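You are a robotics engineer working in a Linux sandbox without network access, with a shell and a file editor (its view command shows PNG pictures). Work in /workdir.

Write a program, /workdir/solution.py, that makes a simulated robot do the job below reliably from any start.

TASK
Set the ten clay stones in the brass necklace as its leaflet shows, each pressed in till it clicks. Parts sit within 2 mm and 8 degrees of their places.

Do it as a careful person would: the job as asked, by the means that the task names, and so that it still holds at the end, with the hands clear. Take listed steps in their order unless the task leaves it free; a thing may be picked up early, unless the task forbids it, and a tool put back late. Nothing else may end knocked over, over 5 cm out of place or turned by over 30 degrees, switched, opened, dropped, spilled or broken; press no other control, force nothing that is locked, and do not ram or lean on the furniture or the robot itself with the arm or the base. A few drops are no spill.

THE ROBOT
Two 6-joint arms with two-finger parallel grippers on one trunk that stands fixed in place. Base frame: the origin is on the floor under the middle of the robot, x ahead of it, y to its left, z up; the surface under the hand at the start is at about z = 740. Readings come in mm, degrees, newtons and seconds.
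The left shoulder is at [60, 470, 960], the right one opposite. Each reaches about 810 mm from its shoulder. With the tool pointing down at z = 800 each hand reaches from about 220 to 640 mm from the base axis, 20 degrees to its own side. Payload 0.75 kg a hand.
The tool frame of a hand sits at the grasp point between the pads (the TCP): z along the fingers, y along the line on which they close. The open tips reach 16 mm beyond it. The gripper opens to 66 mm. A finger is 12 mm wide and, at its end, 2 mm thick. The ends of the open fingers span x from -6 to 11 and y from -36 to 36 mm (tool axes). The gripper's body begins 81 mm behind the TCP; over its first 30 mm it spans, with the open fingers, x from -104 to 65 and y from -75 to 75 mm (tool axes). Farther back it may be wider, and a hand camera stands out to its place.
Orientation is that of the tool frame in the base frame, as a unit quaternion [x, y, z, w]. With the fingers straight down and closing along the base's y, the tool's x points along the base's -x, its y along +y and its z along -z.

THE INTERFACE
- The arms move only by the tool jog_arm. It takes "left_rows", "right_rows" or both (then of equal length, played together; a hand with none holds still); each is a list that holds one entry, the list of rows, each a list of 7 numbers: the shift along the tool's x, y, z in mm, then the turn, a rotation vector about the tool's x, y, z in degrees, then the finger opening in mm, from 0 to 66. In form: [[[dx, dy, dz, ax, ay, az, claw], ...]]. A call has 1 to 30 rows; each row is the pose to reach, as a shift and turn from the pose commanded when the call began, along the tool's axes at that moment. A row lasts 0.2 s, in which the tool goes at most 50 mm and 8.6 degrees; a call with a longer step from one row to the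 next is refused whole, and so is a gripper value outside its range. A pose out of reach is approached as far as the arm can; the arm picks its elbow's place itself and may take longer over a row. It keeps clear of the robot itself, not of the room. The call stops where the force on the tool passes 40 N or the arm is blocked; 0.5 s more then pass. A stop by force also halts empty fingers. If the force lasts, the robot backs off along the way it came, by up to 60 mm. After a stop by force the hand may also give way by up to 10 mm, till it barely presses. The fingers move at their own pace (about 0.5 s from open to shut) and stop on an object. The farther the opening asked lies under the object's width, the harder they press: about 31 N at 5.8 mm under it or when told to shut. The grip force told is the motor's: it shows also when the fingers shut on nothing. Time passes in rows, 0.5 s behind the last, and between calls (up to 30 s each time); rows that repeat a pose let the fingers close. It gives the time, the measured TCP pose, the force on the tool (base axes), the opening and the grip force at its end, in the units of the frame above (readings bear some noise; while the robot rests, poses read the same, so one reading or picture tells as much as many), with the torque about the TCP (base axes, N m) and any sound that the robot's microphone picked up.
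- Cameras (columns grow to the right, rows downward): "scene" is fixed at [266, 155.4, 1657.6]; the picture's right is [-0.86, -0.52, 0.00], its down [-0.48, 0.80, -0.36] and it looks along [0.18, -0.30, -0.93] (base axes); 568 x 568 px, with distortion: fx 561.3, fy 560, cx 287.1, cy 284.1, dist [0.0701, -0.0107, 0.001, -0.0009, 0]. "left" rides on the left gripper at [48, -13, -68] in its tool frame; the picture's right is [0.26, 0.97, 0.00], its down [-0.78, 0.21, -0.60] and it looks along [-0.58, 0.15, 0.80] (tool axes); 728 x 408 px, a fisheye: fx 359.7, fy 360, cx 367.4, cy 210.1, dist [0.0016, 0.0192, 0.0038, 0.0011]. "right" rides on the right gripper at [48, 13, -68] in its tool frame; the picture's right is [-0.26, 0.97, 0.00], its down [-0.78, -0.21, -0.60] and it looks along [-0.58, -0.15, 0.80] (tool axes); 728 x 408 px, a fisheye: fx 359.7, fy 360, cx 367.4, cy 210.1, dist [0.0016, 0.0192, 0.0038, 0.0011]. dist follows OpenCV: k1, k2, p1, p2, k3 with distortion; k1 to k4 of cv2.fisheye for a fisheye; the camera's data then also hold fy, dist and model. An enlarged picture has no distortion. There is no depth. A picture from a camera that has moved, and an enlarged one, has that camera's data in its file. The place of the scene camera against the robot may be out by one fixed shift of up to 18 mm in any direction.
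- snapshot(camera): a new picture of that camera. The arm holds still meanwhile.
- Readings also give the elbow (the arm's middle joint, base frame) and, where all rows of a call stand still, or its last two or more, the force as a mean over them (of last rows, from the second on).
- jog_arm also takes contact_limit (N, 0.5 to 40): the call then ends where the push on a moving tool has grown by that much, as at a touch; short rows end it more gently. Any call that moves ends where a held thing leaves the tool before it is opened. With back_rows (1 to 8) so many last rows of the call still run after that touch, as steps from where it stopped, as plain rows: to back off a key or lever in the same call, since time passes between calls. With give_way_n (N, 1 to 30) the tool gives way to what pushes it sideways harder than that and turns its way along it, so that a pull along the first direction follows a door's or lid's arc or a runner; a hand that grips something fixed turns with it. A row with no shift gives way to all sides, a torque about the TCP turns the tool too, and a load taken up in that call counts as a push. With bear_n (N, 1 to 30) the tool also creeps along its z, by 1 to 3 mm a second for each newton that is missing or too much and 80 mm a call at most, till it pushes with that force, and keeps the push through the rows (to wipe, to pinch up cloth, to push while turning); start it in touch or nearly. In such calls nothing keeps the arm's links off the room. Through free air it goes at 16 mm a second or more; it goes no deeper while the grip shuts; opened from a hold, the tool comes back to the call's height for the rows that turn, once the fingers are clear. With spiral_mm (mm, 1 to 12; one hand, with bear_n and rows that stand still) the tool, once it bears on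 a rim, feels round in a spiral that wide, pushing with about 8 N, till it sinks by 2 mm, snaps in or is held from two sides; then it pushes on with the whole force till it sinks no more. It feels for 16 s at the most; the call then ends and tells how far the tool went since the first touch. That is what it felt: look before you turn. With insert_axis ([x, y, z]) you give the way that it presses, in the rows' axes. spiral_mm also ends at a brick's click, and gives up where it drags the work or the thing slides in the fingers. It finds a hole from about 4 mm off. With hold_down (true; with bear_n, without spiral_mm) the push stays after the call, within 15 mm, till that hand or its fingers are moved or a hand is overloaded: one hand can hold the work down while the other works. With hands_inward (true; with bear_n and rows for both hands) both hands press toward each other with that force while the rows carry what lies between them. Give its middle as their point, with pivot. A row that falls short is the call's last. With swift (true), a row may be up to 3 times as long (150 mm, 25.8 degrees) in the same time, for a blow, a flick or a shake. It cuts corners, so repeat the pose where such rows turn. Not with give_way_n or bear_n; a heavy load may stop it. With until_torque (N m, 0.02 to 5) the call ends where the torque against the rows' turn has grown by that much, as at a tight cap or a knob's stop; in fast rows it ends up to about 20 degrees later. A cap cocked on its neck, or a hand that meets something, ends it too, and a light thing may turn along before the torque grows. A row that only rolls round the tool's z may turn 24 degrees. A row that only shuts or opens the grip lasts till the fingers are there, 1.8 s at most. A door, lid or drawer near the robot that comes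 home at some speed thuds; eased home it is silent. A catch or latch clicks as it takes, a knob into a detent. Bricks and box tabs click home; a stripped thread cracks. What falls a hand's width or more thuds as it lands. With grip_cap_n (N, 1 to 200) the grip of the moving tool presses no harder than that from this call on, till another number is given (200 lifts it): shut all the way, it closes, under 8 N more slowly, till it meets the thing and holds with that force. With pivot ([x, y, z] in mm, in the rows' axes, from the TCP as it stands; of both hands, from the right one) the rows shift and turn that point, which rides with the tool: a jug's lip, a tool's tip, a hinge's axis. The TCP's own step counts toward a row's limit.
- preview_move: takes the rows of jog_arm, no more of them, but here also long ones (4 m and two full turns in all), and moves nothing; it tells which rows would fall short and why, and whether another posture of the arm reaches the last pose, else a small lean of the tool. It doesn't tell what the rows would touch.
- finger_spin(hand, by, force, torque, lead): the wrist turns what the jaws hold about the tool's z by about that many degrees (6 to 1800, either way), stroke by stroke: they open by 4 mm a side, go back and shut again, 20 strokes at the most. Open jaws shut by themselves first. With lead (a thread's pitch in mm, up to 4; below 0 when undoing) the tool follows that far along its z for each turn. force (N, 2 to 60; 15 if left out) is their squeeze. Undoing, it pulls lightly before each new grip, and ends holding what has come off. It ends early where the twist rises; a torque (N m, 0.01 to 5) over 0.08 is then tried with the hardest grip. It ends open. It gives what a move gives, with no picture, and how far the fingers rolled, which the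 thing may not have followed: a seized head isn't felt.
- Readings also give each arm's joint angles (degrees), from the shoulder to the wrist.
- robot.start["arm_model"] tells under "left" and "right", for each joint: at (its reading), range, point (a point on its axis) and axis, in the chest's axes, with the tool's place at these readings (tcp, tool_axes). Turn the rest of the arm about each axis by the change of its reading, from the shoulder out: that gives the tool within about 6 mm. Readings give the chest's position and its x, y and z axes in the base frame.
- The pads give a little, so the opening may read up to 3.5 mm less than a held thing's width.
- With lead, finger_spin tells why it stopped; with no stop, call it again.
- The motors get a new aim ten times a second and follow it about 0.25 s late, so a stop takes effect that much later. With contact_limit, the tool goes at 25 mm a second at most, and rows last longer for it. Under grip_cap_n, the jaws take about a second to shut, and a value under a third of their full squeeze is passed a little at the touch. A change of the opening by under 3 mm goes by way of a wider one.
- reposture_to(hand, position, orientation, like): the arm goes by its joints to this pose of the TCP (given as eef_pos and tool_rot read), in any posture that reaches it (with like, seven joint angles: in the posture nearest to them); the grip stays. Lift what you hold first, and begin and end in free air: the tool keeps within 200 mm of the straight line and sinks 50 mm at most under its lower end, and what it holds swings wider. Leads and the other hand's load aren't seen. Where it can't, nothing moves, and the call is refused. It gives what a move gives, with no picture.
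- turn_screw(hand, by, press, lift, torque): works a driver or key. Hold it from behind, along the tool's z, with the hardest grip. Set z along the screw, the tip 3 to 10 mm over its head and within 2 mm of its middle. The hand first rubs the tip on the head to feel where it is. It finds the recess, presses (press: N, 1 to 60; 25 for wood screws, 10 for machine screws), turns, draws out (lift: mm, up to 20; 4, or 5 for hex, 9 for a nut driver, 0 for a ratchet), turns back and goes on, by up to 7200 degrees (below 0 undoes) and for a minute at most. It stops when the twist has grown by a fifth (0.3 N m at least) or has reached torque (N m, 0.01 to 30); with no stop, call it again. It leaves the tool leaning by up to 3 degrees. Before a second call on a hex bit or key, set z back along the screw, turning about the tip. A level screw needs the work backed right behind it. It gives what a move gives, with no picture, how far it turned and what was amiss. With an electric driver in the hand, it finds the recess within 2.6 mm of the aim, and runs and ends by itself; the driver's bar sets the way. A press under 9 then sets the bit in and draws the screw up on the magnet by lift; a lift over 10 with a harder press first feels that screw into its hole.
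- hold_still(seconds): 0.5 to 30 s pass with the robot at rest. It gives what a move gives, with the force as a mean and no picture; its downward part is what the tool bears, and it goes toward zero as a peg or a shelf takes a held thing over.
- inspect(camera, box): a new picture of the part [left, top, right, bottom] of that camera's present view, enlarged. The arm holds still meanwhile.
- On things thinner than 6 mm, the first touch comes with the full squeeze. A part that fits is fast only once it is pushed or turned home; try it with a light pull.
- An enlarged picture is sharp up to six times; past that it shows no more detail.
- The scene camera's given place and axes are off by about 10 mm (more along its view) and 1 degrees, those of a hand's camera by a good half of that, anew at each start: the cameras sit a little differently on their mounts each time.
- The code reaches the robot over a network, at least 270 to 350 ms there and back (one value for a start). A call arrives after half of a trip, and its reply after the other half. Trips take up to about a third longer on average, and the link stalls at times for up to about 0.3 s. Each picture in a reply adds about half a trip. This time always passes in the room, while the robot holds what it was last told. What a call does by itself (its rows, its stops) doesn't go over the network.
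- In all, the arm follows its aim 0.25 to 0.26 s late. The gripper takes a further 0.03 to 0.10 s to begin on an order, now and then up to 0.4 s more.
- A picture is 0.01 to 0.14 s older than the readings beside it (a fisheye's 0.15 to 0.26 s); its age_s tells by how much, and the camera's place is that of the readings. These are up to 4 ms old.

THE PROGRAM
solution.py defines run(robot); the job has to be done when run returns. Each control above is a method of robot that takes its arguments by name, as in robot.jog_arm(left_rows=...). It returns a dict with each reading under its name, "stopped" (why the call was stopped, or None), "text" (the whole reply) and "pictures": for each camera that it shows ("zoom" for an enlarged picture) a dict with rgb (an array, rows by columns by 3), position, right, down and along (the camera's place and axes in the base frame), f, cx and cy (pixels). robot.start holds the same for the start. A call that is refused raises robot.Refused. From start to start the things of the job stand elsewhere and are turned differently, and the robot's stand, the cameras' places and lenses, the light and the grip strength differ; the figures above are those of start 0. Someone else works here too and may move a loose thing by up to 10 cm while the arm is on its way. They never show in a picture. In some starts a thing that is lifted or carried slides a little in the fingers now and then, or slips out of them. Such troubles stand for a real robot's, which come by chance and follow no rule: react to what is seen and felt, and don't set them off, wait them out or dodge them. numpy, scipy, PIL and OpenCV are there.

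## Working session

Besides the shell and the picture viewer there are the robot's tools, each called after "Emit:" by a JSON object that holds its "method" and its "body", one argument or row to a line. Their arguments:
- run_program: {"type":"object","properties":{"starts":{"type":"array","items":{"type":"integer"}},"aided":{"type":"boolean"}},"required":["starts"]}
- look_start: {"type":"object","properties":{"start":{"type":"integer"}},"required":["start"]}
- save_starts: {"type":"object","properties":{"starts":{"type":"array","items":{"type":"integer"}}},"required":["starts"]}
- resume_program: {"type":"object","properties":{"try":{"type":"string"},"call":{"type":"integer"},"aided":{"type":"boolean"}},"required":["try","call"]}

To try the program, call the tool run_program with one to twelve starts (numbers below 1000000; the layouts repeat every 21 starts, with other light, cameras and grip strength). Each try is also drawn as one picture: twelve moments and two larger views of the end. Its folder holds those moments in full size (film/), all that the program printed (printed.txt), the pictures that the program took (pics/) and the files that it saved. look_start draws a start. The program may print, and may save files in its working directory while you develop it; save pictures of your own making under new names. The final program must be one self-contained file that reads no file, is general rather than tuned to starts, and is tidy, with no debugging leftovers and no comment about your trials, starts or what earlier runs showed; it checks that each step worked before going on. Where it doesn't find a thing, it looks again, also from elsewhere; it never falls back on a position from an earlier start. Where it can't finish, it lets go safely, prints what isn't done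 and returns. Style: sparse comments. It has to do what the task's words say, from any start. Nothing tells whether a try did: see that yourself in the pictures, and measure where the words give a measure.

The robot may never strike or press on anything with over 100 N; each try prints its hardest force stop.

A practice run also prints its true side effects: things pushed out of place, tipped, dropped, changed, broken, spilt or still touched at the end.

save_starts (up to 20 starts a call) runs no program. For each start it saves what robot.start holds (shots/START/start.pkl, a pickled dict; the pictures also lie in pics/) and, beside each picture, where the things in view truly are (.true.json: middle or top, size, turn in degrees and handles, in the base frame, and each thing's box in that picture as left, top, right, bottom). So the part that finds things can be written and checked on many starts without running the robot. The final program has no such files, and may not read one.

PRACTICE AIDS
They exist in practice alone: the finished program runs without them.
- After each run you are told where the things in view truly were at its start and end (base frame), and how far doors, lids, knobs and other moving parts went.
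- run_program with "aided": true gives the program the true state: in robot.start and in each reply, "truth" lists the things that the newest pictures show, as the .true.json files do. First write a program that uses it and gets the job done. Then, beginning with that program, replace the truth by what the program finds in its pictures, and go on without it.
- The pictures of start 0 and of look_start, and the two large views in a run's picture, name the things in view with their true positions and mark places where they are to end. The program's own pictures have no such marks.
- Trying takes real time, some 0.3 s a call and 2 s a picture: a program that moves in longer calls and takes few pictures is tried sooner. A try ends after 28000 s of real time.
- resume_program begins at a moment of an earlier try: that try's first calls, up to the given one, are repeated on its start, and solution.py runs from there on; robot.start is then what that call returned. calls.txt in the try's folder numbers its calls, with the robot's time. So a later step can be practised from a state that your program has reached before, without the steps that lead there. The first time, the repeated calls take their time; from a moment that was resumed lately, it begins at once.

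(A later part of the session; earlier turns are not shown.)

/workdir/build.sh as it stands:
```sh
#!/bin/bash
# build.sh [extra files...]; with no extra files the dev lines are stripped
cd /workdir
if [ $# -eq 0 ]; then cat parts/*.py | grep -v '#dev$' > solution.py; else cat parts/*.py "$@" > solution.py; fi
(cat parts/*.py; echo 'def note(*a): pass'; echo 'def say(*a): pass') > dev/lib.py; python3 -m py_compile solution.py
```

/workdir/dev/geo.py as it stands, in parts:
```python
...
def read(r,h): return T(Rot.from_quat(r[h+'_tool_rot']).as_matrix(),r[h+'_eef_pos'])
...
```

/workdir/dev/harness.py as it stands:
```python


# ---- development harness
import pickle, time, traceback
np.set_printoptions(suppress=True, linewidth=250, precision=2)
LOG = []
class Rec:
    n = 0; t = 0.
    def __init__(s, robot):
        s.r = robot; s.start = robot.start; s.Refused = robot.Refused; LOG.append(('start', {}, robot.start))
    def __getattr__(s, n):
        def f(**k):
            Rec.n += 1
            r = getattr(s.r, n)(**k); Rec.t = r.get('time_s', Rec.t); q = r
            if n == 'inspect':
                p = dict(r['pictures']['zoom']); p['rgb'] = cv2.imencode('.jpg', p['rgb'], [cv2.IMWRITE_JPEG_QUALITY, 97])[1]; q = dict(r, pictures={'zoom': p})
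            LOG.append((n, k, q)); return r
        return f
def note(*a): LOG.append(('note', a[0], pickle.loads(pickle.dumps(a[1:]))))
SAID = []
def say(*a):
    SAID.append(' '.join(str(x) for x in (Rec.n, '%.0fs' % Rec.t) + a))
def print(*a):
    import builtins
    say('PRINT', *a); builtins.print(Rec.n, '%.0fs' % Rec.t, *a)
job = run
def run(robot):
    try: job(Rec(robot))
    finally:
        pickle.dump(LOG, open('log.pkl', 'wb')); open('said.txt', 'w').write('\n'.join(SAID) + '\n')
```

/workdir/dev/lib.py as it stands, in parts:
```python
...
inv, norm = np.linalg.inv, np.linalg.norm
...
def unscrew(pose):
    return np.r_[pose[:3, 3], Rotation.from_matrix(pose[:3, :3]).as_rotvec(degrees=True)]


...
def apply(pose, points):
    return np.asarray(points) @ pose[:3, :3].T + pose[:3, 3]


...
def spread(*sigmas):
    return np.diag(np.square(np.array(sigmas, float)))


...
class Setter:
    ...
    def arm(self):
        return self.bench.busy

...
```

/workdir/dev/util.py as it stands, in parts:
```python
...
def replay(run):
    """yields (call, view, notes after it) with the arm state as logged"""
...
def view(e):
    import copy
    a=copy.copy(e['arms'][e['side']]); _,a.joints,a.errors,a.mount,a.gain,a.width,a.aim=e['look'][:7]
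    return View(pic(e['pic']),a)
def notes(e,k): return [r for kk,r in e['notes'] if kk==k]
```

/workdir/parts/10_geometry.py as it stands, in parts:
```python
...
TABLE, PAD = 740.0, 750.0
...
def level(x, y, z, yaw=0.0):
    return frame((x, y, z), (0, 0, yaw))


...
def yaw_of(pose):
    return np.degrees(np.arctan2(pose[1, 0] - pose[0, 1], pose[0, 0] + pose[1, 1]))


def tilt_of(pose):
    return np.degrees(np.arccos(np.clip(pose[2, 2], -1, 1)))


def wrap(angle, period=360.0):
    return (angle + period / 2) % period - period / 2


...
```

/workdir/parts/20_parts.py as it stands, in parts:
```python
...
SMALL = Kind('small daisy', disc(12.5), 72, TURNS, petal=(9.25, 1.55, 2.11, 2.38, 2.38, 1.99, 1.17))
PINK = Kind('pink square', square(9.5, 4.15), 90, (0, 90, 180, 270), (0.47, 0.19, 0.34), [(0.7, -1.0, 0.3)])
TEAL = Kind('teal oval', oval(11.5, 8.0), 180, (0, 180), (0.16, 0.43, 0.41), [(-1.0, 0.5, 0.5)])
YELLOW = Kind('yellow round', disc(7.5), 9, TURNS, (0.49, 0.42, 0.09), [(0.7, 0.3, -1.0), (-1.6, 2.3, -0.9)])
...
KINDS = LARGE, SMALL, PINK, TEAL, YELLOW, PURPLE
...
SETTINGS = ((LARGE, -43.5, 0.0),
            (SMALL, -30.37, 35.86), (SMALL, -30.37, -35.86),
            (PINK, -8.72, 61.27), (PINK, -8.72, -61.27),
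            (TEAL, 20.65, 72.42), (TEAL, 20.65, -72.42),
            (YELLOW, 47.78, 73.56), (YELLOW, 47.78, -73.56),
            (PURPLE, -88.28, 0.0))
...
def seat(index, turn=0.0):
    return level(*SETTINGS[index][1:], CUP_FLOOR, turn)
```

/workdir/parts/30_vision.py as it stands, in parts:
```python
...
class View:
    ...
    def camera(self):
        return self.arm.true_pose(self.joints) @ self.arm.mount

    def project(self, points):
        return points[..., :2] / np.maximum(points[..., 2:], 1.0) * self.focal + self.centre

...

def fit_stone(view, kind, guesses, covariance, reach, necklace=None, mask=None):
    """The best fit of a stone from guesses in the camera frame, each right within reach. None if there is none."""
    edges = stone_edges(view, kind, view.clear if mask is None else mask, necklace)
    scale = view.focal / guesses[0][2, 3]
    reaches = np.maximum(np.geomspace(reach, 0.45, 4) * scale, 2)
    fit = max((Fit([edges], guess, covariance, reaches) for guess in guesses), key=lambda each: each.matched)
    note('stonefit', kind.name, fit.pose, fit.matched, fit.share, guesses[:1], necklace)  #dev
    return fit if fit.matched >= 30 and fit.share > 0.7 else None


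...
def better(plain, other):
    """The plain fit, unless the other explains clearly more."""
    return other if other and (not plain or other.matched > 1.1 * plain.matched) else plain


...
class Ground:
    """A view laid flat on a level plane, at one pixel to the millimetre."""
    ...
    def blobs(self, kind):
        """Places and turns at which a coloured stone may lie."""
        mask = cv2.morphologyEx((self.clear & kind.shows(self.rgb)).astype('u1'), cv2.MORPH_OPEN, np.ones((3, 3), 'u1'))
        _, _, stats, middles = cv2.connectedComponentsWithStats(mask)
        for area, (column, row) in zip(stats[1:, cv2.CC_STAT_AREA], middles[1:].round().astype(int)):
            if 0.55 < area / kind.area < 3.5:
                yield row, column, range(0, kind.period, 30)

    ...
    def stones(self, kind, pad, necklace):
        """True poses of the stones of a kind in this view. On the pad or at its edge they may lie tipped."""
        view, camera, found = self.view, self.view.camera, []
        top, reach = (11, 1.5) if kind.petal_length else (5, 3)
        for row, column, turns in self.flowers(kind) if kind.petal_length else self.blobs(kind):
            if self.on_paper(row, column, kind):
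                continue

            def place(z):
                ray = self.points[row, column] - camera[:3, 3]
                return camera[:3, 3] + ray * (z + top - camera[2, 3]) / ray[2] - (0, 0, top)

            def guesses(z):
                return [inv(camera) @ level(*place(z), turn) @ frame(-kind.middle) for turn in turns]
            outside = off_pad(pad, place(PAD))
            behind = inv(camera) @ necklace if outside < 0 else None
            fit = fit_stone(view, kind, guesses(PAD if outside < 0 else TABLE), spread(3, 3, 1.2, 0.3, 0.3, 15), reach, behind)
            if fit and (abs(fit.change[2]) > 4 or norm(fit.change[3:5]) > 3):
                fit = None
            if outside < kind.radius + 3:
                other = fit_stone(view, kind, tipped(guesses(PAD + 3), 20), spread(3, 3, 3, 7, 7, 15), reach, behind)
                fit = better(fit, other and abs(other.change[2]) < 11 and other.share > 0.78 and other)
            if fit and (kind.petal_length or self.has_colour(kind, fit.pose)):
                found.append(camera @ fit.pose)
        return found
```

```bash
cd /workdir/dev; cat > t28.py <<'E'
from util import *
import time
L,V=replay('011')
for c,e in V.items():
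    if e['box'][0]!=160 or c<13 or 16<c<24 : continue
    v=view(e); nk=level(491,-38,PAD,-1); pad=level(494,-41,PAD)
    N=notes(e,'neckfit')
    if N and N[0][2]>.6: nk=v.camera@N[0][0]
    t=time.time(); ray=v.camera[:3,2]; ctr=v.camera[:3,3]+ray*(TABLE-v.camera[2,3])/ray[2]
    g=Ground(v,ctr,230,746); out=[]
    for k in KINDS:
        for p in g.stones(k,pad,nk): out.append(f'{k.name[:5]} {p[0,3]:.0f} {p[1,3]:.0f} {p[2,3]:.1f} y{wrap(yaw_of(p),k.period):.0f} t{tilt_of(p):.0f}')
    print(c,v.arm.side[0],round(time.time()-t,1),'|'.join(out))
E
python3 t28.py | cut -c1-330
```

```text
14 l 0.2 small 538 180 739.5 y35 t0|pink  378 119 739.6 y-21 t0|yello 490 224 740.1 y-1 t0|purpl 617 165 738.3 y29 t0
16 l 0.1 small 537 180 739.1 y35 t0|yello 489 224 740.0 y2 t0|purpl 615 164 736.3 y36 t0
24 r 0.1 small 471 -222 741.2 y34 t0|yello 554 -212 740.3 y-1 t0
26 r 0.1 yello 531 -198 740.2 y0 t0
28 r 0.2 small 534 188 739.6 y35 t0|teal  425 127 740.1 y27 t0|purpl 612 178 737.3 y40 t0
30 r 0.1 large 484 -297 740.7 y-4 t0|small 459 -210 740.0 y34 t0|pink  375 -246 738.1 y39 t0|yello 538 -198 740.1 y-3 t0
32 r 0.1 large 483 -295 739.9 y-4 t0|yello 536 -196 740.0 y2 t0
34 r 0.1 large 576 -276 741.4 y-6 t0|yello 537 -196 740.6 y-1 t0
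38 r 0.1 large 579 -274 741.2 y-6 t0
67 r 0.1 small 458 -210 739.9 y33 t0|yello 536 -198 740.5 y-2 t0
98 l 0.1 small 535 187 739.1 y36 t0
128 l 0.1 pink  376 125 737.5 y-19 t0|teal  428 127 738.2 y15 t0
152 r 0.1 pink  376 -247 739.2 y38 t0|teal  343 -191 738.1 y-89 t0|yello 538 -198 740.2 y3 t0
154 r 0.1 pink  376 -247 738.7 y39 t0|teal  343 -190 737.4 y90 t0|yello 538 -198 740.2 y-2 t0
185 r 0.2 large 451 -35 751.0 y0 t0|small 466 3 750.2 y2 t0|teal  343 -191 737.8 y-89 t0
211 l 0.1 teal  428 127 738.9 y13 t0|yello 487 231 740.4 y-2 t0
237 l 0.4 small 463 -12 749.8 y1 t0|pink  486 6 748.1 y-4 t0|teal  517 18 748.4 y7 t0|yello 487 230 741.1 y3 t0
273 r 0.1 yello 537 -199 740.3 y3 t0
297 l 0.1 purpl 610 171 739.9 y37 t0
299 l 0.1 purpl 611 171 739.7 y37 t0
314 l 0.1 purpl 610 171 740.0 y37 t0
327 l 0.5 large 448 -38 750.0 y-1 t0|small 461 -74 749.9 y-2 t0|small 462 -2 749.7 y-0 t0|pink  486 22 746.9 y-1 t0|teal  514 34 750.4 y-2 t0|yello 538 34 753.8 y0 t9
333 l 0.5 large 448 -38 750.0 y-1 t0|small 460 -74 749.8 y-2 t0|small 462 -2 749.6 y-0 t0|pink  483 23 753.4 y-1 t1|teal  513 33 751.2 y-2 t0|yello 541 34 750.3 y-3 t0
335 l 0.6 large 449 -38 749.9 y-1 t0|small 461 -74 749.7 y-2 t0|pink  480 -98 752.6 y4 t13|teal  515 33 750.3 y-2 t0
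337 l 0.5 large 448 -38 749.9 y-1 t0|small 462 -3 749.6 y-0 t0|pink  484 23 751.1 y-1 t0|teal  514 33 749.8 y-3 t0|yello 539 35 753.2 y3 t12
339 l 0.6 large 448 -37 750.2 y-1 t0|small 461 -73 749.8 y-2 t0|small 462 -1 750.0 y-1 t0|pink  484 -100 748.5 y-0 t0|pink  483 23 752.5 y0 t1|teal  513 34 751.3 y5 t0
342 l 0.5 large 447 -38 750.1 y-1 t0|small 461 -2 749.5 y-0 t0|pink  482 25 753.6 y-1 t5|teal  513 33 750.4 y-1 t0|yello 537 -111 752.9 y-3 t16|yello 540 35 750.9 y-2 t0
349 l 0.5 large 448 -38 750.1 y-1 t0|small 462 -2 749.6 y-0 t0|pink  486 22 747.4 y-0 t0|teal  515 33 749.7 y-2 t0|yello 538 34 753.9 y-1 t9
351 l 0.4 large 449 -38 750.0 y-1 t0|small 462 -74 749.7 y-2 t0|pink  478 -98 753.2 y6 t18|teal  512 33 751.6 y8 t0
353 l 0.5 large 448 -39 749.8 y-1 t0|small 462 -3 749.6 y-0 t0|pink  486 21 746.3 y-1 t0|teal  514 33 750.1 y-3 t0|yello 541 33 752.8 y-0 t16
361 l 0.5 large 448 -38 750.1 y-1 t0|small 462 -2 749.7 y-1 t0|pink  486 22 747.6 y-1 t0|teal  514 33 751.0 y-3 t0|yello 539 34 753.2 y-3 t4
363 l 0.5 large 449 -38 750.1 y-1 t0|small 462 -74 749.7 y-2 t0|pink  480 -99 753.4 y-2 t0
365 l 0.5 large 448 -39 749.9 y-1 t0|small 462 -3 749.5 y-0 t0|pink  483 24 753.1 y-1 t2|teal  515 33 749.9 y-3 t0|yello 543 33 748.9 y1 t0
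367 l 0.6 large 448 -38 750.2 y-1 t0|small 461 -74 749.8 y-2 t0|pink  479 -99 753.6 y-1 t2|pink  482 22 753.7 y-4 t15|teal  514 34 750.9 y-0 t0
370 l 0.6 large 447 -38 750.2 y-1 t0|small 461 -3 749.8 y-0 t0|pink  484 22 749.3 y-1 t0|teal  513 33 751.6 y-1 t0|yello 537 -114 751.3 y-2 t0|yello 541 34 751.3 y-3 t0
377 l 0.5 large 447 -37 750.2 y-2 t0|small 459 -73 749.9 y-3 t0|small 462 -1 749.7 y-1 t0|pink  486 23 747.1 y-2 t0|teal  514 34 750.6 y-3 t0|yello 541 34 753.0 y1 t13
385 l 0.1 
389 l 0.3 teal  514 33 751.9 y-1 t0|yello 541 34 751.9 y-2 t0
391 l 0.3 teal  514 32 751.0 y-3 t0|yello 541 33 751.3 y-4 t0
393 l 0.1 yello 541 32 750.7 y-4 t0
395 l 0.1 
397 l 0.1 yello 541 33 752.3 y-3 t0
399 l 0.2 yello 535 -117 750.4 y2 t0|yello 541 33 749.9 y-1 t0
401 l 0.1 
403 l 0.4 pink  485 23 752.9 y-6 t0|teal  519 29 748.9 y-4 t0|yello 543 35 753.0 y1 t23
406 r 1.3 large 446 -36 750.5 y-2 t0|small 458 -72 750.0 y-2 t0|small 461 -0 750.0 y-1 t0|pink  480 -99 748.1 y-1 t0|pink  482 22 753.7 y-3 t3|teal  507 -111 751.3 y-2 t0|teal  513 34 751.7 y2 t0|yello 534 -113 752.2 y-2 t0|yello 544 34 748.1 y-1 t31|purpl 402 -34 751.6 y-0 t0
408 r 1.0 large 446 -36 751.5 y-2 t0|small 461 -1 750.9 y-1 t0|pink  485 24 750.7 y-2 t0|teal  513 34 751.9 y-1 t0|purpl 402 -34 753.2 y-2 t0
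419 r 0.6 large 446 -37 750.4 y-1 t0|small 459 -73 750.1 y-2 t0|small 460 -1 750.1 y-1 t0|pink  481 -99 747.6 y-2 t0|teal  508 -111 751.2 y-1 t0|yello 535 -112 751.4 y-4 t0
421 r 0.6 large 446 -37 750.2 y-1 t0|small 458 -73 750.2 y-1 t0|pink  480 -98 747.7 y-2 t1|teal  509 -110 749.6 y1 t0|yello 535 -112 751.4 y-1 t0
427 r 0.6 large 447 -36 750.5 y-1 t0|small 459 -72 750.2 y-2 t0|small 461 0 750.1 y-0 t0|pink  482 -98 748.1 y-1 t7|teal  509 -110 751.2 y0 t0|yello 536 -111 752.2 y-4 t0
429 r 0.6 large 447 -36 750.4 y-1 t0|small 459 -72 750.3 y-2 t0|pink  483 -98 748.2 y-1 t19|teal  509 -110 751.1 y1 t0|yello 536 -111 751.1 y1 t0
431 r 0.7 large 447 -36 750.7 y-1 t0|small 459 -72 750.1 y-2 t0|small 461 -0 750.0 y-0 t0|pink  479 -98 752.2 y-3 t5|pink  483 25 749.8 y-2 t0|teal  508 -110 752.0 y-8 t0|yello 534 -111 752.0 y2 t19
434 r 0.6 large 446 -36 750.3 y-1 t0|small 459 -72 749.9 y-2 t0|pink  480 -100 754.6 y-1 t4|teal  509 -111 751.3 y-1 t0|yello 536 -112 750.6 y2 t0
440 r 0.6 large 447 -36 750.6 y-1 t0|small 459 -72 750.2 y-2 t0|small 461 -0 750.1 y-1 t0|pink  482 -98 747.7 y-1 t0|teal  509 -110 751.3 y-1 t0|yello 537 -112 753.7 y-2 t23
442 r 0.6 large 447 -36 750.4 y-1 t0|small 459 -72 750.2 y-2 t0|pink  479 -95 745.4 y2 t31|teal  509 -110 749.9 y1 t0|yello 537 -111 750.2 y3 t0
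444 r 0.6 large 447 -36 750.7 y-1 t0|small 459 -72 750.1 y-2 t0|small 461 -0 750.0 y-0 t0|pink  483 -99 746.5 y-3 t0|pink  485 26 747.5 y1 t0|teal  509 -110 751.4 y-5 t0
447 r 0.6 large 446 -36 750.2 y-1 t0|small 459 -72 749.9 y-2 t0|pink  479 -101 753.8 y-0 t36|teal  508 -111 751.5 y-2 t0|yello 536 -112 750.8 y-4 t0
454 r 0.6 large 447 -36 750.6 y-1 t0|small 459 -72 750.2 y-2 t0|small 461 0 750.1 y-1 t0|pink  482 -98 747.0 y-1 t0|teal  509 -110 751.7 y-1 t0|yello 537 -111 752.6 y2 t13
456 r 0.6 large 447 -36 750.4 y-1 t0|small 459 -72 750.3 y-1 t0|pink  481 -101 752.5 y-10 t43|teal  509 -110 750.4 y1 t0|yello 538 -110 749.7 y-4 t13
462 r 0.6 large 447 -35 750.6 y-1 t0|small 460 -72 750.2 y-2 t0|small 461 0 750.1 y-1 t0|pink  482 -97 747.9 y-1 t0|teal  509 -110 751.6 y-2 t0|yello 537 -111 752.7 y0 t12
464 r 0.6 large 447 -36 750.3 y-1 t0|small 459 -72 750.4 y-2 t0|pink  480 -100 753.5 y-5 t40|teal  509 -110 750.2 y0 t0|yello 536 -111 751.1 y-2 t0
470 r 0.6 large 447 -35 750.6 y-1 t0|small 460 -71 750.2 y-2 t0|small 461 1 750.2 y-0 t0|pink  482 -97 747.7 y-1 t0|teal  509 -109 751.8 y-2 t0|yello 537 -110 751.7 y-0 t14
472 r 0.5 large 447 -36 750.4 y-1 t0|small 459 -72 750.2 y-2 t0|pink  480 -101 754.3 y-6 t39|teal  510 -110 750.2 y1 t0|yello 538 -110 752.2 y-1 t18
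474 r 0.7 large 447 -36 750.8 y-1 t0|small 459 -72 750.1 y-2 t0|small 461 0 750.1 y-0 t0|pink  479 -98 754.7 y-1 t15|pink  485 26 747.4 y-1 t0|teal  509 -110 750.8 y-6 t0|yello 536 -111 750.7 y-1 t0
476 r 0.6 large 446 -36 750.3 y-1 t0|small 459 -72 749.9 y-2 t0|pink  479 -100 752.8 y-1 t39|teal  508 -110 751.6 y-1 t0|yello 537 -111 751.1 y0 t9
483 r 0.6 large 447 -35 750.7 y-1 t0|small 460 -71 750.2 y-2 t0|small 461 1 750.1 y-1 t0|pink  482 -97 747.5 y-2 t0|teal  509 -109 751.5 y-2 t0|yello 537 -111 751.5 y3 t0
485 r 0.6 large 447 -36 750.4 y-1 t0|small 459 -72 750.3 y-1 t0|pink  480 -101 754.3 y-5 t40|teal  510 -110 750.2 y1 t0|yello 536 -111 750.7 y3 t0
493 r 1.0 large 447 -36 751.8 y-1 t0|small 460 -72 750.4 y-2 t0|small 461 0 751.3 y-0 t0|teal  512 35 752.5 y-0 t0|purpl 402 -35 753.8 y-1 t0
497 r 1.3 large 448 -35 751.1 y-1 t0|small 461 -71 750.4 y-2 t0|small 462 1 750.1 y-0 t0|pink  482 -97 750.6 y-1 t0|pink  483 25 753.0 y-1 t5|teal  510 -109 751.7 y-3 t0|teal  513 36 751.8 y3 t5|yello 535 -111 753.8 y3 t19|yello 542 37 750.2 y-4 t18|purpl 403 -34 752.3 y-0 t0
499 r 1.0 large 446 -36 751.6 y-1 t0|small 461 -0 750.9 y-0 t0|pink  485 25 750.1 y-2 t0|teal  512 35 751.9 y-1 t0|purpl 402 -35 753.5 y-1 t0
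```

```bash
cd /workdir; python3 - <<'E'
def sub(p,pairs):
    s=open(p).read()
    for a,b in pairs:
        assert s.count(a)==1,(p,a,s.count(a))
        s=s.replace(a,b)
    open(p,'w').write(s)
sub('parts/20_parts.py',[("(0.47, 0.19, 0.34), [(0.7, -1.0, 0.3)])","(0.47, 0.19, 0.34),\n            [(0.7, -1.0, 0.3), (0.3, -1.15, 0.85)])"),
("[(-1.0, 0.5, 0.5)])","[(-1.0, 0.5, 0.5), (-1.0, 0.15, 0.85)])")])
sub('parts/30_vision.py',[("""            fit = fit_stone(view, kind, guesses(PAD if outside < 0 else TABLE), spread(3, 3, 1.2, 0.3, 0.3, 15), reach, behind)
""","""            in_cup = any(norm((necklace @ seat(index))[:2, 3] - place(PAD + 3)[:2]) < 8 for index in range(len(SETTINGS)))
            floor = TABLE if outside > 0 else PAD + 3 * in_cup
            fit = fit_stone(view, kind, guesses(floor), spread(3, 3, 1.2, 0.3, 0.3, 15), reach, behind)
""")])
E
./build.sh dev/harness.py; cd dev; python3 t28.py | awk '$1>320' | sed 's/large[^|]*|//; s/small[^|]*|//g' | cut -c1-250 | awk 'NR%2==0'; python3 - <<'E'
from util import *
import lib
L,V=replay('011'); v=view(V[14]); lib.note=lambda *a:print(a[1],a[3:5],unscrew(inv(a[5][0])@a[2]))
g=Ground(v,(404,183),230,746); print(list(g.blobs(TEAL))); print(g.stones(TEAL,level(494,-41,PAD),level(494,-41,PAD)))
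p=v.project(apply(inv(v.camera),[(431,119,745)]))[0].astype(int); print(v.rgb[p[1],p[0]])
E
```

```text
333 l 0.6 pink  483 23 752.0 y-2 t0|teal  513 33 751.5 y-2 t0|yello 541 34 753.6 y-4 t21
337 l 0.5 pink  484 23 751.2 y-0 t0|teal  513 33 751.6 y-3 t0|yello 540 35 752.9 y2 t0
342 l 0.6 pink  483 23 751.6 y-0 t0|teal  513 34 751.9 y-2 t0|yello 537 -112 752.6 y-4 t0|yello 540 35 752.7 y1 t0
351 l 0.5 teal  513 33 752.8 y1 t0
361 l 0.5 pink  484 23 752.1 y-1 t0|teal  514 33 751.5 y-2 t0|yello 539 34 753.0 y0 t0
365 l 0.5 pink  484 23 751.7 y-1 t0|teal  514 33 751.1 y-3 t0|yello 542 34 756.1 y4 t25
370 l 0.6 pink  484 23 752.3 y0 t0|teal  513 34 752.0 y-1 t0|yello 539 -116 751.7 y-3 t26|yello 541 34 751.5 y-0 t8
385 l 0.1 
391 l 0.3 teal  514 33 752.1 y-3 t0|yello 541 33 754.3 y4 t20
395 l 0.1 
399 l 0.2 yello 534 -114 753.4 y-2 t0|yello 540 34 752.8 y-1 t0
403 l 0.4 pink  486 23 752.6 y-4 t0|teal  517 31 751.2 y-3 t0|yello 543 35 753.0 y1 t23
408 r 1.0 pink  481 23 753.9 y2 t5|teal  513 34 752.0 y-1 t0|purpl 402 -34 753.3 y-2 t0
421 r 0.6 pink  479 -99 750.5 y0 t0|teal  508 -110 751.0 y1 t0|yello 535 -112 753.0 y1 t0
429 r 0.6 pink  480 -98 750.8 y0 t0|teal  509 -110 752.0 y1 t0|yello 535 -112 752.9 y-2 t0
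434 r 0.6 pink  480 -100 754.3 y-3 t7|teal  508 -111 752.5 y-1 t0|yello 535 -112 752.9 y-1 t0
442 r 0.6 pink  480 -98 749.6 y-1 t0|teal  509 -110 751.2 y1 t0
447 r 0.6 pink  480 -100 753.6 y-3 t7|teal  508 -111 752.9 y-2 t0|yello 535 -112 752.9 y-2 t0
456 r 0.6 pink  480 -98 750.6 y-2 t0|teal  509 -110 750.8 y0 t0|yello 538 -110 749.7 y-4 t13
464 r 0.6 pink  480 -98 750.3 y0 t0|teal  509 -110 751.4 y-0 t0|yello 535 -112 753.0 y0 t0
472 r 0.5 pink  480 -98 751.2 y-1 t0|teal  509 -110 750.7 y1 t0|yello 538 -110 752.2 y-1 t18
476 r 0.6 pink  480 -100 754.0 y-1 t0|teal  508 -110 752.4 y-1 t0|yello 536 -112 752.9 y-3 t0
485 r 0.6 pink  481 -98 750.3 y-0 t0|teal  510 -109 750.2 y1 t0|yello 536 -112 752.8 y1 t0
497 r 1.3 pink  480 -97 752.6 y-2 t0|pink  483 25 752.7 y-1 t0|teal  510 -109 752.0 y-2 t0|teal  514 36 751.5 y2 t0|yello 535 -111 753.8 y3 t19|yello 542 37 750.2 y-4 t18|purpl 403 -34 753.6 y-0 t0
[(np.int64(254), np.int64(168), range(0, 180, 30))]
teal oval (81, np.float64(0.675)) [ 2.11 -1.05 -0.69 -0.02  0.02  2.12]
[]
[35.53 95.59 92.12]
```

```bash
cd /workdir; python3 - <<'E'
def sub(p,pairs):
    s=open(p).read()
    for a,b in pairs:
        assert s.count(a)==1,(p,a,s.count(a))
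        s=s.replace(a,b)
    open(p,'w').write(s)
sub('parts/30_vision.py',[("reach, necklace=None, mask=None):","reach, necklace=None, mask=None, share=0.7):"),
("fit.matched >= 30 and fit.share > 0.7 else","fit.matched >= 30 and fit.share > share else"),
("top, reach = (11, 1.5) if kind.petal_length else (5, 3)","top, reach, share = (11, 1.5, 0.7) if kind.petal_length else (5, 3, 0.55)"),
("spread(3, 3, 1.2, 0.3, 0.3, 15), reach, behind)\n            if fit and (abs(fit.change[2]) > 4 or","spread(3, 3, 1.2, 0.3, 0.3, 15), reach, behind, share=share)\n            if fit and (abs(fit.change[2]) > 4.5 or"),
("""spread(3, 3, 3, 7, 7, 15), reach, behind)
                fit = better(fit, other and abs(other.change[2]) < 11 and other.share > 0.78 and other)
""","""spread(3, 3, 3, 7, 7, 15), reach, behind, share=0.78)
                fit = better(fit, other) if other and abs(other.change[2]) < 11 else fit
""")])
E
./build.sh dev/harness.py; cd dev; python3 t28.py | awk '$1<320' | cut -c1-250 | head -12
```

```text
14 l 0.3 small 538 180 739.5 y35 t0|pink  378 119 739.6 y-21 t0|teal  431 120 739.3 y2 t0|yello 490 224 740.1 y-1 t0|purpl 617 165 738.3 y29 t0
16 l 0.2 small 537 180 739.1 y35 t0|yello 489 224 740.0 y2 t0|purpl 615 164 736.3 y36 t0
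24 r 0.2 small 471 -222 741.2 y34 t0|yello 554 -212 740.3 y-1 t0
26 r 0.1 yello 531 -198 740.2 y0 t0
28 r 0.3 small 534 188 739.6 y35 t0|teal  425 127 740.1 y27 t0|purpl 612 178 737.3 y40 t0
30 r 0.2 large 484 -297 740.7 y-4 t0|small 459 -210 740.0 y34 t0|pink  375 -246 738.1 y39 t0|teal  343 -190 737.3 y-82 t0|yello 538 -198 740.1 y-3 t0
32 r 0.1 large 483 -295 739.9 y-4 t0|yello 536 -196 740.0 y2 t0
34 r 0.1 large 576 -276 741.4 y-6 t0|yello 537 -196 740.6 y-1 t0
38 r 0.1 large 579 -274 741.2 y-6 t0
67 r 0.2 small 458 -210 739.9 y33 t0|yello 536 -198 740.5 y-2 t0
98 l 0.1 small 535 187 739.1 y36 t0
128 l 0.2 pink  376 125 737.5 y-19 t0|teal  428 127 738.2 y15 t0
```

Emit:
{"method": "run_program", "body": {
  "starts": [1,9,16,5,19,25]
}}

```text
start 1: the program ran to its end; ended at 482 s after 314 calls; force stops 0; side effects: none; picture: runs/012_start1/film.png
truly, at the start (base frame, mm): large daisy stone middle [362.0, -195.0, 745.0], turned 20.0 degrees; small daisy stone middle [535.0, 226.0, 745.0], turned -152.0 degrees; small daisy stone middle [309.0, -326.0, 745.0], turned 62.0 degrees; square pink stone middle [243.0, 15.0, 745.0], turned -124.0 degrees; square pink stone middle [308.0, -212.0, 745.0], turned -99.0 degrees; oval teal stone middle [498.0, 117.0, 745.0], turned -30.0 degrees; oval teal stone middle [512.0, -187.0, 745.0], turned 52.0 degrees; round yellow stone middle [385.0, 225.0, 745.0], turned -81.0 degrees; round yellow stone middle [484.0, -240.0, 745.0], turned -11.0 degrees; purple teardrop stone middle [321.0, -258.0, 745.0], turned -179.0 degrees; brass necklace middle [394.0, -40.0, 753.0], turned -90.0 degrees; setting pad middle [395.0, -40.0, 745.0], turned -90.0 degrees; die disc middle [425.0, 300.0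, 757.0], turned -90.0 degrees; brass piston middle [335.0, 305.0, 748.0], turned -90.0 degrees; die rest middle [425.0, 300.0, 747.0], turned -90.0 degrees; necklace leaflet middle [702.0, -56.0, 873.0], turned -103.0 degrees
truly, at the end (base frame, mm): large daisy stone middle [349.0, -40.0, 757.0], turned 47.0 degrees; small daisy stone middle [361.0, -4.0, 757.0], turned -89.0 degrees; small daisy stone middle [363.0, -75.0, 757.0], turned 128.0 degrees; square pink stone middle [382.0, 22.0, 757.0], turned 1.0 degrees; square pink stone middle [385.0, -100.0, 757.0], turned -89.0 degrees; oval teal stone middle [411.0, 33.0, 757.0], turned 91.0 degrees; oval teal stone middle [414.0, -110.0, 757.0], turned -88.0 degrees; round yellow stone middle [437.0, 35.0, 757.0], turned -149.0 degrees; round yellow stone middle [441.0, -111.0, 757.0], turned -30.0 degrees; purple teardrop stone middle [308.0, -41.0, 757.0], turned -88.0 degrees; extruder nozzle middle [365.0, 360.0, 749.0], turned -90.0 degrees; brass piston middle [335.0, 305.0, 748.0], turned -90.0 degrees; extruder stand middle [425.0, 485.0, 765.0], turned -90.0 degrees; die disc middle [425.0, 300.0, 757.0], turned -90.0 degrees; die rest middle [425.0, 300.0, 747.0], turned -90.0 degrees; extruder barrel middle [495.0, 355.0, 783.0], turned -90.0 degrees
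314 482s All ten stones are set.

start 9: the program ran to its end; ended at 521 s after 361 calls; force stops 0; side effects: none; picture: runs/012_start9/film.png
truly, at the start (base frame, mm): large daisy stone middle [453.0, -193.0, 745.0], turned -169.0 degrees; small daisy stone middle [401.0, 194.0, 745.0], turned 42.0 degrees; small daisy stone middle [309.0, -255.0, 745.0], turned 50.0 degrees; square pink stone middle [317.0, 117.0, 745.0], turned 91.0 degrees; square pink stone middle [612.0, -282.0, 745.0], turned -176.0 degrees; oval teal stone middle [478.0, 225.0, 745.0], turned -63.0 degrees; oval teal stone middle [543.0, -188.0, 745.0], turned 12.0 degrees; round yellow stone middle [512.0, 182.0, 745.0], turned -15.0 degrees; round yellow stone middle [503.0, -253.0, 745.0], turned -165.0 degrees; purple teardrop stone middle [460.0, 154.0, 745.0], turned 65.0 degrees; brass necklace middle [444.0, -40.0, 753.0], turned -90.0 degrees; setting pad middle [445.0, -40.0, 745.0], turned -90.0 degrees; brass piston middle [385.0, 305.0, 748.0], turned -90.0 degrees; necklace leaflet middle [732.0, 0.0, 873.0], turned -85.0 degrees; die disc middle [475.0, 300.0, 757.0], turned -90.0 degrees; die rest middle [475.0, 300.0, 747.0], turned -90.0 degrees
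truly, at the end (base frame, mm): large daisy stone middle [400.0, -40.0, 757.0], turned -136.0 degrees; small daisy stone middle [414.0, -5.0, 757.0], turned -93.0 degrees; small daisy stone middle [413.0, -76.0, 757.0], turned 53.0 degrees; square pink stone middle [437.0, 20.0, 757.0], turned -1.0 degrees; square pink stone middle [433.0, -102.0, 757.0], turned -90.0 degrees; oval teal stone middle [466.0, 30.0, 757.0], turned -92.0 degrees; oval teal stone middle [462.0, -114.0, 757.0], turned -92.0 degrees; round yellow stone middle [493.0, 31.0, 757.0], turned -52.0 degrees; round yellow stone middle [489.0, -115.0, 757.0], turned -168.0 degrees; purple teardrop stone middle [360.0, -39.0, 757.0], turned -91.0 degrees; extruder nozzle middle [415.0, 360.0, 749.0], turned -90.0 degrees; brass piston middle [385.0, 305.0, 748.0], turned -90.0 degrees; extruder stand middle [475.0, 485.0, 765.0], turned -90.0 degrees; die disc middle [475.0, 300.0, 757.0], turned -90.0 degrees; die rest middle [475.0, 300.0, 747.0], turned -90.0 degrees; extruder barrel middle [545.0, 355.0, 783.0], turned -90.0 degrees
190 274s Trying again: the pink square stone did not enter its setting.
361 521s All ten stones are set.

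start 16: the program ran to its end; ended at 768 s after 543 calls; force stops 0; side effects: none; picture: runs/012_start16/film.png
truly, at the start (base frame, mm): large daisy stone middle [429.0, -350.0, 745.0], turned -111.0 degrees; small daisy stone middle [359.0, 158.0, 745.0], turned -112.0 degrees; small daisy stone middle [320.0, -295.0, 745.0], turned -64.0 degrees; square pink stone middle [274.0, 249.0, 745.0], turned 109.0 degrees; square pink stone middle [514.0, -213.0, 745.0], turned 18.0 degrees; oval teal stone middle [523.0, 164.0, 745.0], turned -90.0 degrees; oval teal stone middle [243.0, -61.0, 745.0], turned 143.0 degrees; round yellow stone middle [408.0, 140.0, 745.0], turned -132.0 degrees; round yellow stone middle [512.0, -296.0, 745.0], turned 51.0 degrees; purple teardrop stone middle [245.0, 141.0, 745.0], turned -162.0 degrees; brass necklace middle [394.0, -40.0, 753.0], turned -90.0 degrees; setting pad middle [395.0, -40.0, 745.0], turned -90.0 degrees; brass piston middle [335.0, 305.0, 748.0], turned -90.0 degrees; necklace leaflet middle [685.0, -46.0, 873.0], turned -90.0 degrees; die disc middle [425.0, 300.0, 757.0], turned -90.0 degrees; die rest middle [425.0, 300.0, 747.0], turned -90.0 degrees
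truly, at the end (base frame, mm): large daisy stone middle [351.0, -44.0, 757.0], turned -93.0 degrees; small daisy stone middle [366.0, -9.0, 757.0], turned -165.0 degrees; small daisy stone middle [362.0, -81.0, 757.0], turned -21.0 degrees; square pink stone middle [389.0, 14.0, 757.0], turned -93.0 degrees; square pink stone middle [382.0, -107.0, 757.0], turned 87.0 degrees; oval teal stone middle [419.0, 24.0, 757.0], turned 88.0 degrees; oval teal stone middle [410.0, -120.0, 757.0], turned 88.0 degrees; round yellow stone middle [446.0, 23.0, 757.0], turned -81.0 degrees; round yellow stone middle [437.0, -123.0, 757.0], turned -59.0 degrees; purple teardrop stone middle [310.0, -42.0, 757.0], turned -94.0 degrees; extruder nozzle middle [365.0, 360.0, 749.0], turned -90.0 degrees; brass piston middle [335.0, 305.0, 748.0], turned -90.0 degrees; extruder stand middle [425.0, 485.0, 765.0], turned -90.0 degrees; die disc middle [425.0, 300.0, 757.0], turned -90.0 degrees; die rest middle [425.0, 300.0, 747.0], turned -90.0 degrees; extruder barrel middle [495.0, 355.0, 783.0], turned -90.0 degrees
320 496s Trying again: the purple teardrop stone did not enter its setting.
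381 567s Trying again: the purple teardrop stone did not enter its setting.
446 641s Trying again: the purple teardrop stone did not enter its setting.
503 709s Trying again: the purple teardrop stone did not enter its setting.
543 768s All ten stones are set.

start 5: the program ran to its end; ended at 537 s after 375 calls; force stops 0; side effects: none; picture: runs/012_start5/film.png
truly, at the start (base frame, mm): large daisy stone middle [350.0, -357.0, 745.0], turned 95.0 degrees; small daisy stone middle [352.0, 66.0, 745.0], turned -18.0 degrees; small daisy stone middle [279.0, -255.0, 745.0], turned -62.0 degrees; square pink stone middle [455.0, 76.0, 745.0], turned -86.0 degrees; square pink stone middle [477.0, -279.0, 745.0], turned 159.0 degrees; oval teal stone middle [279.0, 73.0, 745.0], turned 155.0 degrees; oval teal stone middle [233.0, -38.0, 745.0], turned 24.0 degrees; round yellow stone middle [436.0, -258.0, 745.0], turned -74.0 degrees; round yellow stone middle [268.0, -326.0, 745.0], turned 172.0 degrees; purple teardrop stone middle [405.0, 88.0, 745.0], turned 173.0 degrees; brass necklace middle [394.0, -90.0, 753.0], turned -90.0 degrees; setting pad middle [395.0, -90.0, 745.0], turned -90.0 degrees; brass piston middle [335.0, 255.0, 748.0], turned -90.0 degrees; die disc middle [425.0, 250.0, 757.0], turned -90.0 degrees; die rest middle [425.0, 250.0, 747.0], turned -90.0 degrees; extruder nozzle middle [365.0, 310.0, 749.0], turned -90.0 degrees
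truly, at the end (base frame, mm): large daisy stone middle [353.0, -87.0, 757.0], turned 137.0 degrees; small daisy stone middle [365.0, -51.0, 757.0], turned -88.0 degrees; small daisy stone middle [367.0, -123.0, 757.0], turned -18.0 degrees; square pink stone middle [386.0, -26.0, 757.0], turned -88.0 degrees; square pink stone middle [389.0, -147.0, 757.0], turned -178.0 degrees; oval teal stone middle [419.0, -158.0, 757.0], turned 93.0 degrees; oval teal stone middle [415.0, -14.0, 757.0], turned -84.0 degrees; round yellow stone middle [446.0, -158.0, 757.0], turned -79.0 degrees; round yellow stone middle [442.0, -12.0, 757.0], turned -37.0 degrees; purple teardrop stone middle [312.0, -88.0, 757.0], turned -88.0 degrees; extruder stand middle [425.0, 435.0, 765.0], turned -90.0 degrees; extruder nozzle middle [365.0, 310.0, 749.0], turned -90.0 degrees; brass piston middle [335.0, 255.0, 748.0], turned -90.0 degrees; extruder barrel middle [495.0, 305.0, 783.0], turned -90.0 degrees; die disc middle [425.0, 250.0, 757.0], turned -90.0 degrees; die rest middle [425.0, 250.0, 747.0], turned -90.0 degrees
84 131s Trying again: the small daisy stone is not where it was.
207 287s Trying again: the teal oval stone is not where it was.
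214 305s Trying again: the teal oval stone is not where it was.
221 323s Trying again: the teal oval stone is not where it was.
375 537s All ten stones are set.

start 19: the program ran to its end; ended at 104 s after 57 calls; force stops 0; side effects: none; picture: runs/012_start19/film.png
truly, at the start (base frame, mm): large daisy stone middle [410.0, -344.0, 745.0], turned 24.0 degrees; small daisy stone middle [298.0, 261.0, 745.0], turned -120.0 degrees; small daisy stone middle [469.0, -325.0, 745.0], turned -80.0 degrees; square pink stone middle [454.0, 118.0, 745.0], turned 177.0 degrees; square pink stone middle [229.0, -148.0, 745.0], turned 119.0 degrees; oval teal stone middle [226.0, -33.0, 745.0], turned -175.0 degrees; oval teal stone middle [322.0, -232.0, 745.0], turned 131.0 degrees; round yellow stone middle [271.0, 159.0, 745.0], turned 131.0 degrees; round yellow stone middle [491.0, -222.0, 745.0], turned -65.0 degrees; purple teardrop stone middle [377.0, 171.0, 745.0], turned -49.0 degrees; brass necklace middle [394.0, -40.0, 753.0], turned -90.0 degrees; setting pad middle [395.0, -40.0, 745.0], turned -90.0 degrees; die disc middle [425.0, 300.0, 757.0], turned -90.0 degrees; brass piston middle [335.0, 305.0, 748.0], turned -90.0 degrees; die rest middle [425.0, 300.0, 747.0], turned -90.0 degrees; necklace leaflet middle [707.0, -81.0, 873.0], turned -102.0 degrees
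truly, at the end (base frame, mm): large daisy stone middle [410.0, -344.0, 745.0], turned 24.0 degrees; small daisy stone middle [298.0, 261.0, 745.0], turned -120.0 degrees; small daisy stone middle [469.0, -325.0, 745.0], turned -80.0 degrees; square pink stone middle [454.0, 118.0, 745.0], turned 177.0 degrees; square pink stone middle [229.0, -148.0, 745.0], turned 119.0 degrees; oval teal stone middle [226.0, -33.0, 745.0], turned -175.0 degrees; oval teal stone middle [322.0, -232.0, 745.0], turned 131.0 degrees; round yellow stone middle [271.0, 159.0, 745.0], turned 131.0 degrees; round yellow stone middle [491.0, -222.0, 745.0], turned -65.0 degrees; purple teardrop stone middle [377.0, 171.0, 745.0], turned -49.0 degrees; extruder nozzle middle [365.0, 360.0, 749.0], turned -90.0 degrees; brass piston middle [335.0, 305.0, 748.0], turned -90.0 degrees; extruder stand middle [425.0, 485.0, 765.0], turned -90.0 degrees; die disc middle [425.0, 300.0, 757.0], turned -90.0 degrees; die rest middle [425.0, 300.0, 747.0], turned -90.0 degrees; extruder barrel middle [495.0, 355.0, 783.0], turned -90.0 degrees
34 71s Trying again: the large daisy stone is out of reach.
37 76s Trying again: the large daisy stone is out of reach.
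40 80s Trying again: the large daisy stone is out of reach.
43 84s Trying again: the large daisy stone is out of reach.
46 88s Trying again: the large daisy stone is out of reach.
49 91s Trying again: the large daisy stone is out of reach.
52 95s Trying again: the large daisy stone is out of reach.
55 99s Stopped: the large daisy stone is out of reach.
57 104s Not set: large daisy, small daisy, small daisy, pink square, pink square, teal oval, teal oval, yellow round, yellow round, purple teardrop.

start 25: the program ran to its end; ended at 527 s after 333 calls; force stops 0; side effects: none; picture: runs/012_start25/film.png
truly, at the start (base frame, mm): large daisy stone middle [483.0, -299.0, 745.0], turned -4.0 degrees; small daisy stone middle [536.0, 183.0, 745.0], turned 90.0 degrees; small daisy stone middle [457.0, -213.0, 745.0], turned -56.0 degrees; square pink stone middle [377.0, 122.0, 745.0], turned 161.0 degrees; square pink stone middle [373.0, -249.0, 745.0], turned 128.0 degrees; oval teal stone middle [428.0, 123.0, 745.0], turned 104.0 degrees; oval teal stone middle [341.0, -194.0, 745.0], turned 179.0 degrees; round yellow stone middle [488.0, 227.0, 745.0], turned -136.0 degrees; round yellow stone middle [535.0, -202.0, 745.0], turned -65.0 degrees; purple teardrop stone middle [614.0, 170.0, 745.0], turned -54.0 degrees; brass necklace middle [494.0, -40.0, 753.0], turned -90.0 degrees; setting pad middle [495.0, -40.0, 745.0], turned -90.0 degrees; brass piston middle [435.0, 305.0, 748.0], turned -90.0 degrees; die disc middle [525.0, 300.0, 757.0], turned -90.0 degrees; die rest middle [525.0, 300.0, 747.0], turned -90.0 degrees; extruder nozzle middle [465.0, 360.0, 749.0], turned -90.0 degrees
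truly, at the end (base frame, mm): large daisy stone middle [451.0, -36.0, 757.0], turned 4.0 degrees; small daisy stone middle [462.0, 0.0, 757.0], turned -14.0 degrees; small daisy stone middle [466.0, -71.0, 757.0], turned -15.0 degrees; square pink stone middle [482.0, 27.0, 757.0], turned -86.0 degrees; square pink stone middle [488.0, -95.0, 757.0], turned -177.0 degrees; oval teal stone middle [511.0, 39.0, 757.0], turned -88.0 degrees; oval teal stone middle [518.0, -104.0, 757.0], turned -87.0 degrees; round yellow stone middle [537.0, 42.0, 757.0], turned 152.0 degrees; round yellow stone middle [545.0, -104.0, 757.0], turned -67.0 degrees; purple teardrop stone middle [410.0, -38.0, 757.0], turned -87.0 degrees; extruder nozzle middle [465.0, 360.0, 749.0], turned -90.0 degrees; brass piston middle [435.0, 305.0, 748.0], turned -90.0 degrees; extruder stand middle [525.0, 485.0, 765.0], turned -90.0 degrees; die disc middle [525.0, 300.0, 757.0], turned -90.0 degrees; die rest middle [525.0, 300.0, 747.0], turned -90.0 degrees; extruder barrel middle [595.0, 355.0, 783.0], turned -90.0 degrees
221 337s Trying again: the teal oval stone is not at its setting.
246 382s Trying again: the yellow round stone is not where it was.
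250 394s Trying again: the yellow round stone is not where it was.
333 526s All ten stones are set.
```

```bash
cd /workdir; sed -i 's/np.float64(\([^)]*\))/\1/g; s/array(//g' runs/012*/said.txt; head -24 runs/012_start19/said.txt | cut -c1-250; echo; grep -n -B42 -A14 "did not enter" runs/012_start9/said.txt | grep -v held | cut -c1-170
```

```text
8 15s necklace left (646, 0.98) [450. -50.   0.]
10 18s necklace left (634, 0.96) [400.4  -39.41   2.5 ]
12 24s necklace left (558, 0.95) [395.16 -38.06   0.77]
15 31s stones [('small', 297.7, 261.8, 739.3, -30.9, 0.0), ('pink ', 455.6, 115.9, 738.1, -5.8, 0.1), ('yello', 269.8, 160.3, 740.0, -0.6, 0.0), ('purpl', 375.8, 167.5, 737.1, 38.6, 0.1)]
17 35s stones [('pink ', 453.7, 118.2, 737.9, -3.7, 0.0), ('purpl', 373.3, 169.7, 737.0, 39.5, 0.1)]
25 50s necklace right (636, 0.99) [393.59 -39.19  -0.55]
27 54s necklace right (545, 0.95) [398.4  -43.35  -0.93]
30 62s necklace right (499, 0.8) [396.55 -44.16  -0.84]
32 67s stones [('small', 402.0, -352.7, 740.0, -29.3, 0.0), ('teal ', 320.8, -235.3, 736.7, 39.8, 0.1), ('yello', 488.1, -229.7, 740.1, -0.6, 0.0)]
34 71s stones [('large', 405.4, -348.5, 738.4, -22.4, 0.0), ('small', 464.8, -329.9, 739.1, 8.1, 0.0), ('yello', 488.7, -227.1, 740.0, -0.8, 0.0)]
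34 71s hop large daisy 0 right cost 1130.0 99 8 315 0
34 71s PRINT Trying again: the large daisy stone is out of reach.
37 76s stones [('large', 406.3, -348.4, 738.7, -22.4, 0.1), ('small', 465.8, -329.9, 739.1, 8.0, 0.0), ('yello', 489.7, -227.1, 740.2, 1.6, 0.0)]
37 76s hop large daisy 0 right cost 1142.3 315 8 90 0
37 76s PRINT Trying again: the large daisy stone is out of reach.
40 80s stones [('large', 406.5, -348.3, 738.5, -22.5, 0.1), ('small', 466.0, -329.8, 739.1, 7.9, 0.0), ('yello', 489.8, -227.0, 740.2, 2.8, 0.0)]
40 80s hop large daisy 0 right cost 1130.9 90 8 315 0
40 80s PRINT Trying again: the large daisy stone is out of reach.
43 84s stones [('large', 406.4, -348.4, 738.5, -22.5, 0.1), ('small', 465.8, -330.0, 739.2, 8.0, 0.0), ('yello', 489.8, -227.1, 740.2, 0.6, 0.0)]
43 84s hop large daisy 0 right cost 1131.5 90 8 315 0
43 84s PRINT Trying again: the large daisy stone is out of reach.
46 88s stones [('large', 406.6, -348.3, 738.4, -22.5, 0.1), ('small', 465.9, -329.9, 739.1, 7.9, 0.0), ('yello', 489.9, -227.1, 740.0, -0.3, 0.0)]
46 88s hop large daisy 0 right cost 1136.8 72 4 0 0
46 88s PRINT Trying again: the large daisy stone is out of reach.

94-149 235s rel [-1.09 -0.3   8.27  0.55  0.54  0.16] neck 186 0.79 [-0.42  0.23 -0.56  0.13 -0.17  0.07]
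96-151 237s rel [-1.39  0.31  6.5   0.78  0.66  0.16] neck 180 0.84 [-0.12  0.17 -0.17  0.15 -0.19  0.04]
98-153 239s rel [ 0.68 -0.08  6.54  0.64  0.12  0.29] neck 196 0.84 [-0.01  0.17 -0.21  0.1  -0.13  0.01]
100-155 241s rel [ 0.27 -0.32  5.2   0.59  0.2   0.05] neck 178 0.83 [ 0.05  0.32 -0.26  0.1  -0.13  0.03]
102-157 243s rel [ 0.52 -0.55  5.14  0.58 -0.02  0.13] neck 183 0.83 [ 0.13  0.36 -0.11  0.09 -0.13  0.03]
104-159 245s rel [ 0.54 -0.56  5.1   0.58 -0.05  0.1 ] neck 180 0.83 [ 0.24  0.42 -0.1   0.11 -0.13  0.04]
106-161 246s rel [ 0.55 -0.56  5.09  0.58 -0.09  0.07] neck 177 0.81 [ 0.22  0.35 -0.18  0.1  -0.14  0.07]
108-163 248s rel [ 0.74 -1.09 17.76  0.35  0.36 -0.49] neck 248 0.86 [ 0.11  0.41  0.02  0.22 -0.25  0.06]
110-165 250s rel [ 1.87 -1.53 10.13  0.08  0.11  0.24] neck 222 0.9 [ 0.27  0.08 -0.27  0.17 -0.07 -0.04]
112-167 252s rel [ 0.19 -0.69  8.1   0.41  0.49 -0.05] neck 201 0.82 [ 0.3   0.11 -0.1   0.1  -0.08 -0.05]
114-169 254s rel [ 0.22 -0.26  5.31  0.54  0.44 -0.03] neck 183 0.85 [-0.13  0.21 -0.21  0.06 -0.1   0.02]
116-171 256s rel [ 0.27 -0.29  5.26  0.54  0.42 -0.07] neck 181 0.82 [-0.04  0.3  -0.22  0.07 -0.1   0.03]
118-173 258s rel [ 0.48 -0.46  5.18  0.49  0.35 -0.08] neck 184 0.84 [-0.07  0.22 -0.15  0.04 -0.07  0.02]
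120-175 260s rel [ 0.61 -0.59  5.21  0.51  0.35 -0.08] neck 183 0.84 [ 0.03  0.32 -0.24  0.05 -0.11  0.02]
122-177 261s rel [ 1.44 -1.93 17.48  0.33  0.57 -0.3 ] neck 246 0.85 [ 0.14  0.41  0.17  0.18 -0.2   0.02]
124-179 263s rel [-0.25  1.09 10.38 -0.41 -0.25 -0.17] neck 224 0.88 [ 0.12  0.14  0.14  0.15 -0.12  0.  ]
126-181 265s rel [-0.72 -0.18  9.03 -0.92 -0.17 -0.15] neck 214 0.86 [-0.18  0.03 -0.17  0.11 -0.12 -0.02]
128-183 267s rel [-0.27  0.33  5.25 -0.84 -0.32 -0.17] neck 189 0.84 [ 0.13  0.12 -0.45  0.1  -0.1   0.05]
130-185 268s rel [-0.07  0.27  5.2  -0.83 -0.38 -0.21] neck 188 0.82 [ 0.21  0.18 -0.45  0.1  -0.1   0.04]
132-187 270s rel [ 0.02  0.25  5.16 -0.82 -0.41 -0.25] neck 188 0.81 [ 0.3   0.23 -0.48  0.1  -0.1   0.06]
134-189 272s rel [ 0.06  0.25  5.17 -0.83 -0.43 -0.28] neck 184 0.81 [ 0.18  0.44 -0.23  0.12 -0.08  0.07]
135:190 274s PRINT Trying again: the pink square stone did not enter its setting.
137-193 279s down [-5.46  2.43 18.85  0.9   1.1   0.16]
139-195 281s down [ 2.15  0.5   3.67  0.52 -0.91 -0.07]
141-197 282s down [ 2.56  0.22  3.62  0.14 -0.99 -0.04]
143-199 284s down [ 2.27  0.23  3.91  0.19 -0.78 -0.  ]
145-201 286s down [ 2.3   0.12  3.79  0.19 -0.77  0.01]
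146-204 291s hop pink square 4 right cost 1.1 0 -12 90 4
147-206 293s stones [('pink ', 617.2, -280.0, 740.7, 23.2, 0.1)]
148-208 295s pick 120 1.0 [ 0.02 -0.02  0.23  0.02 -0.18  0.2 ] miss [-2.7   1.42 -2.72 -0.03 -0.49  0.32] h 3.2
149-210 297s pick 120 1.0 [ 0.02 -0.11  0.19  0.02 -0.18  0.12] miss [-1.67  0.45 -0.62  0.21 -0.2  -0.12] h 1.0
```

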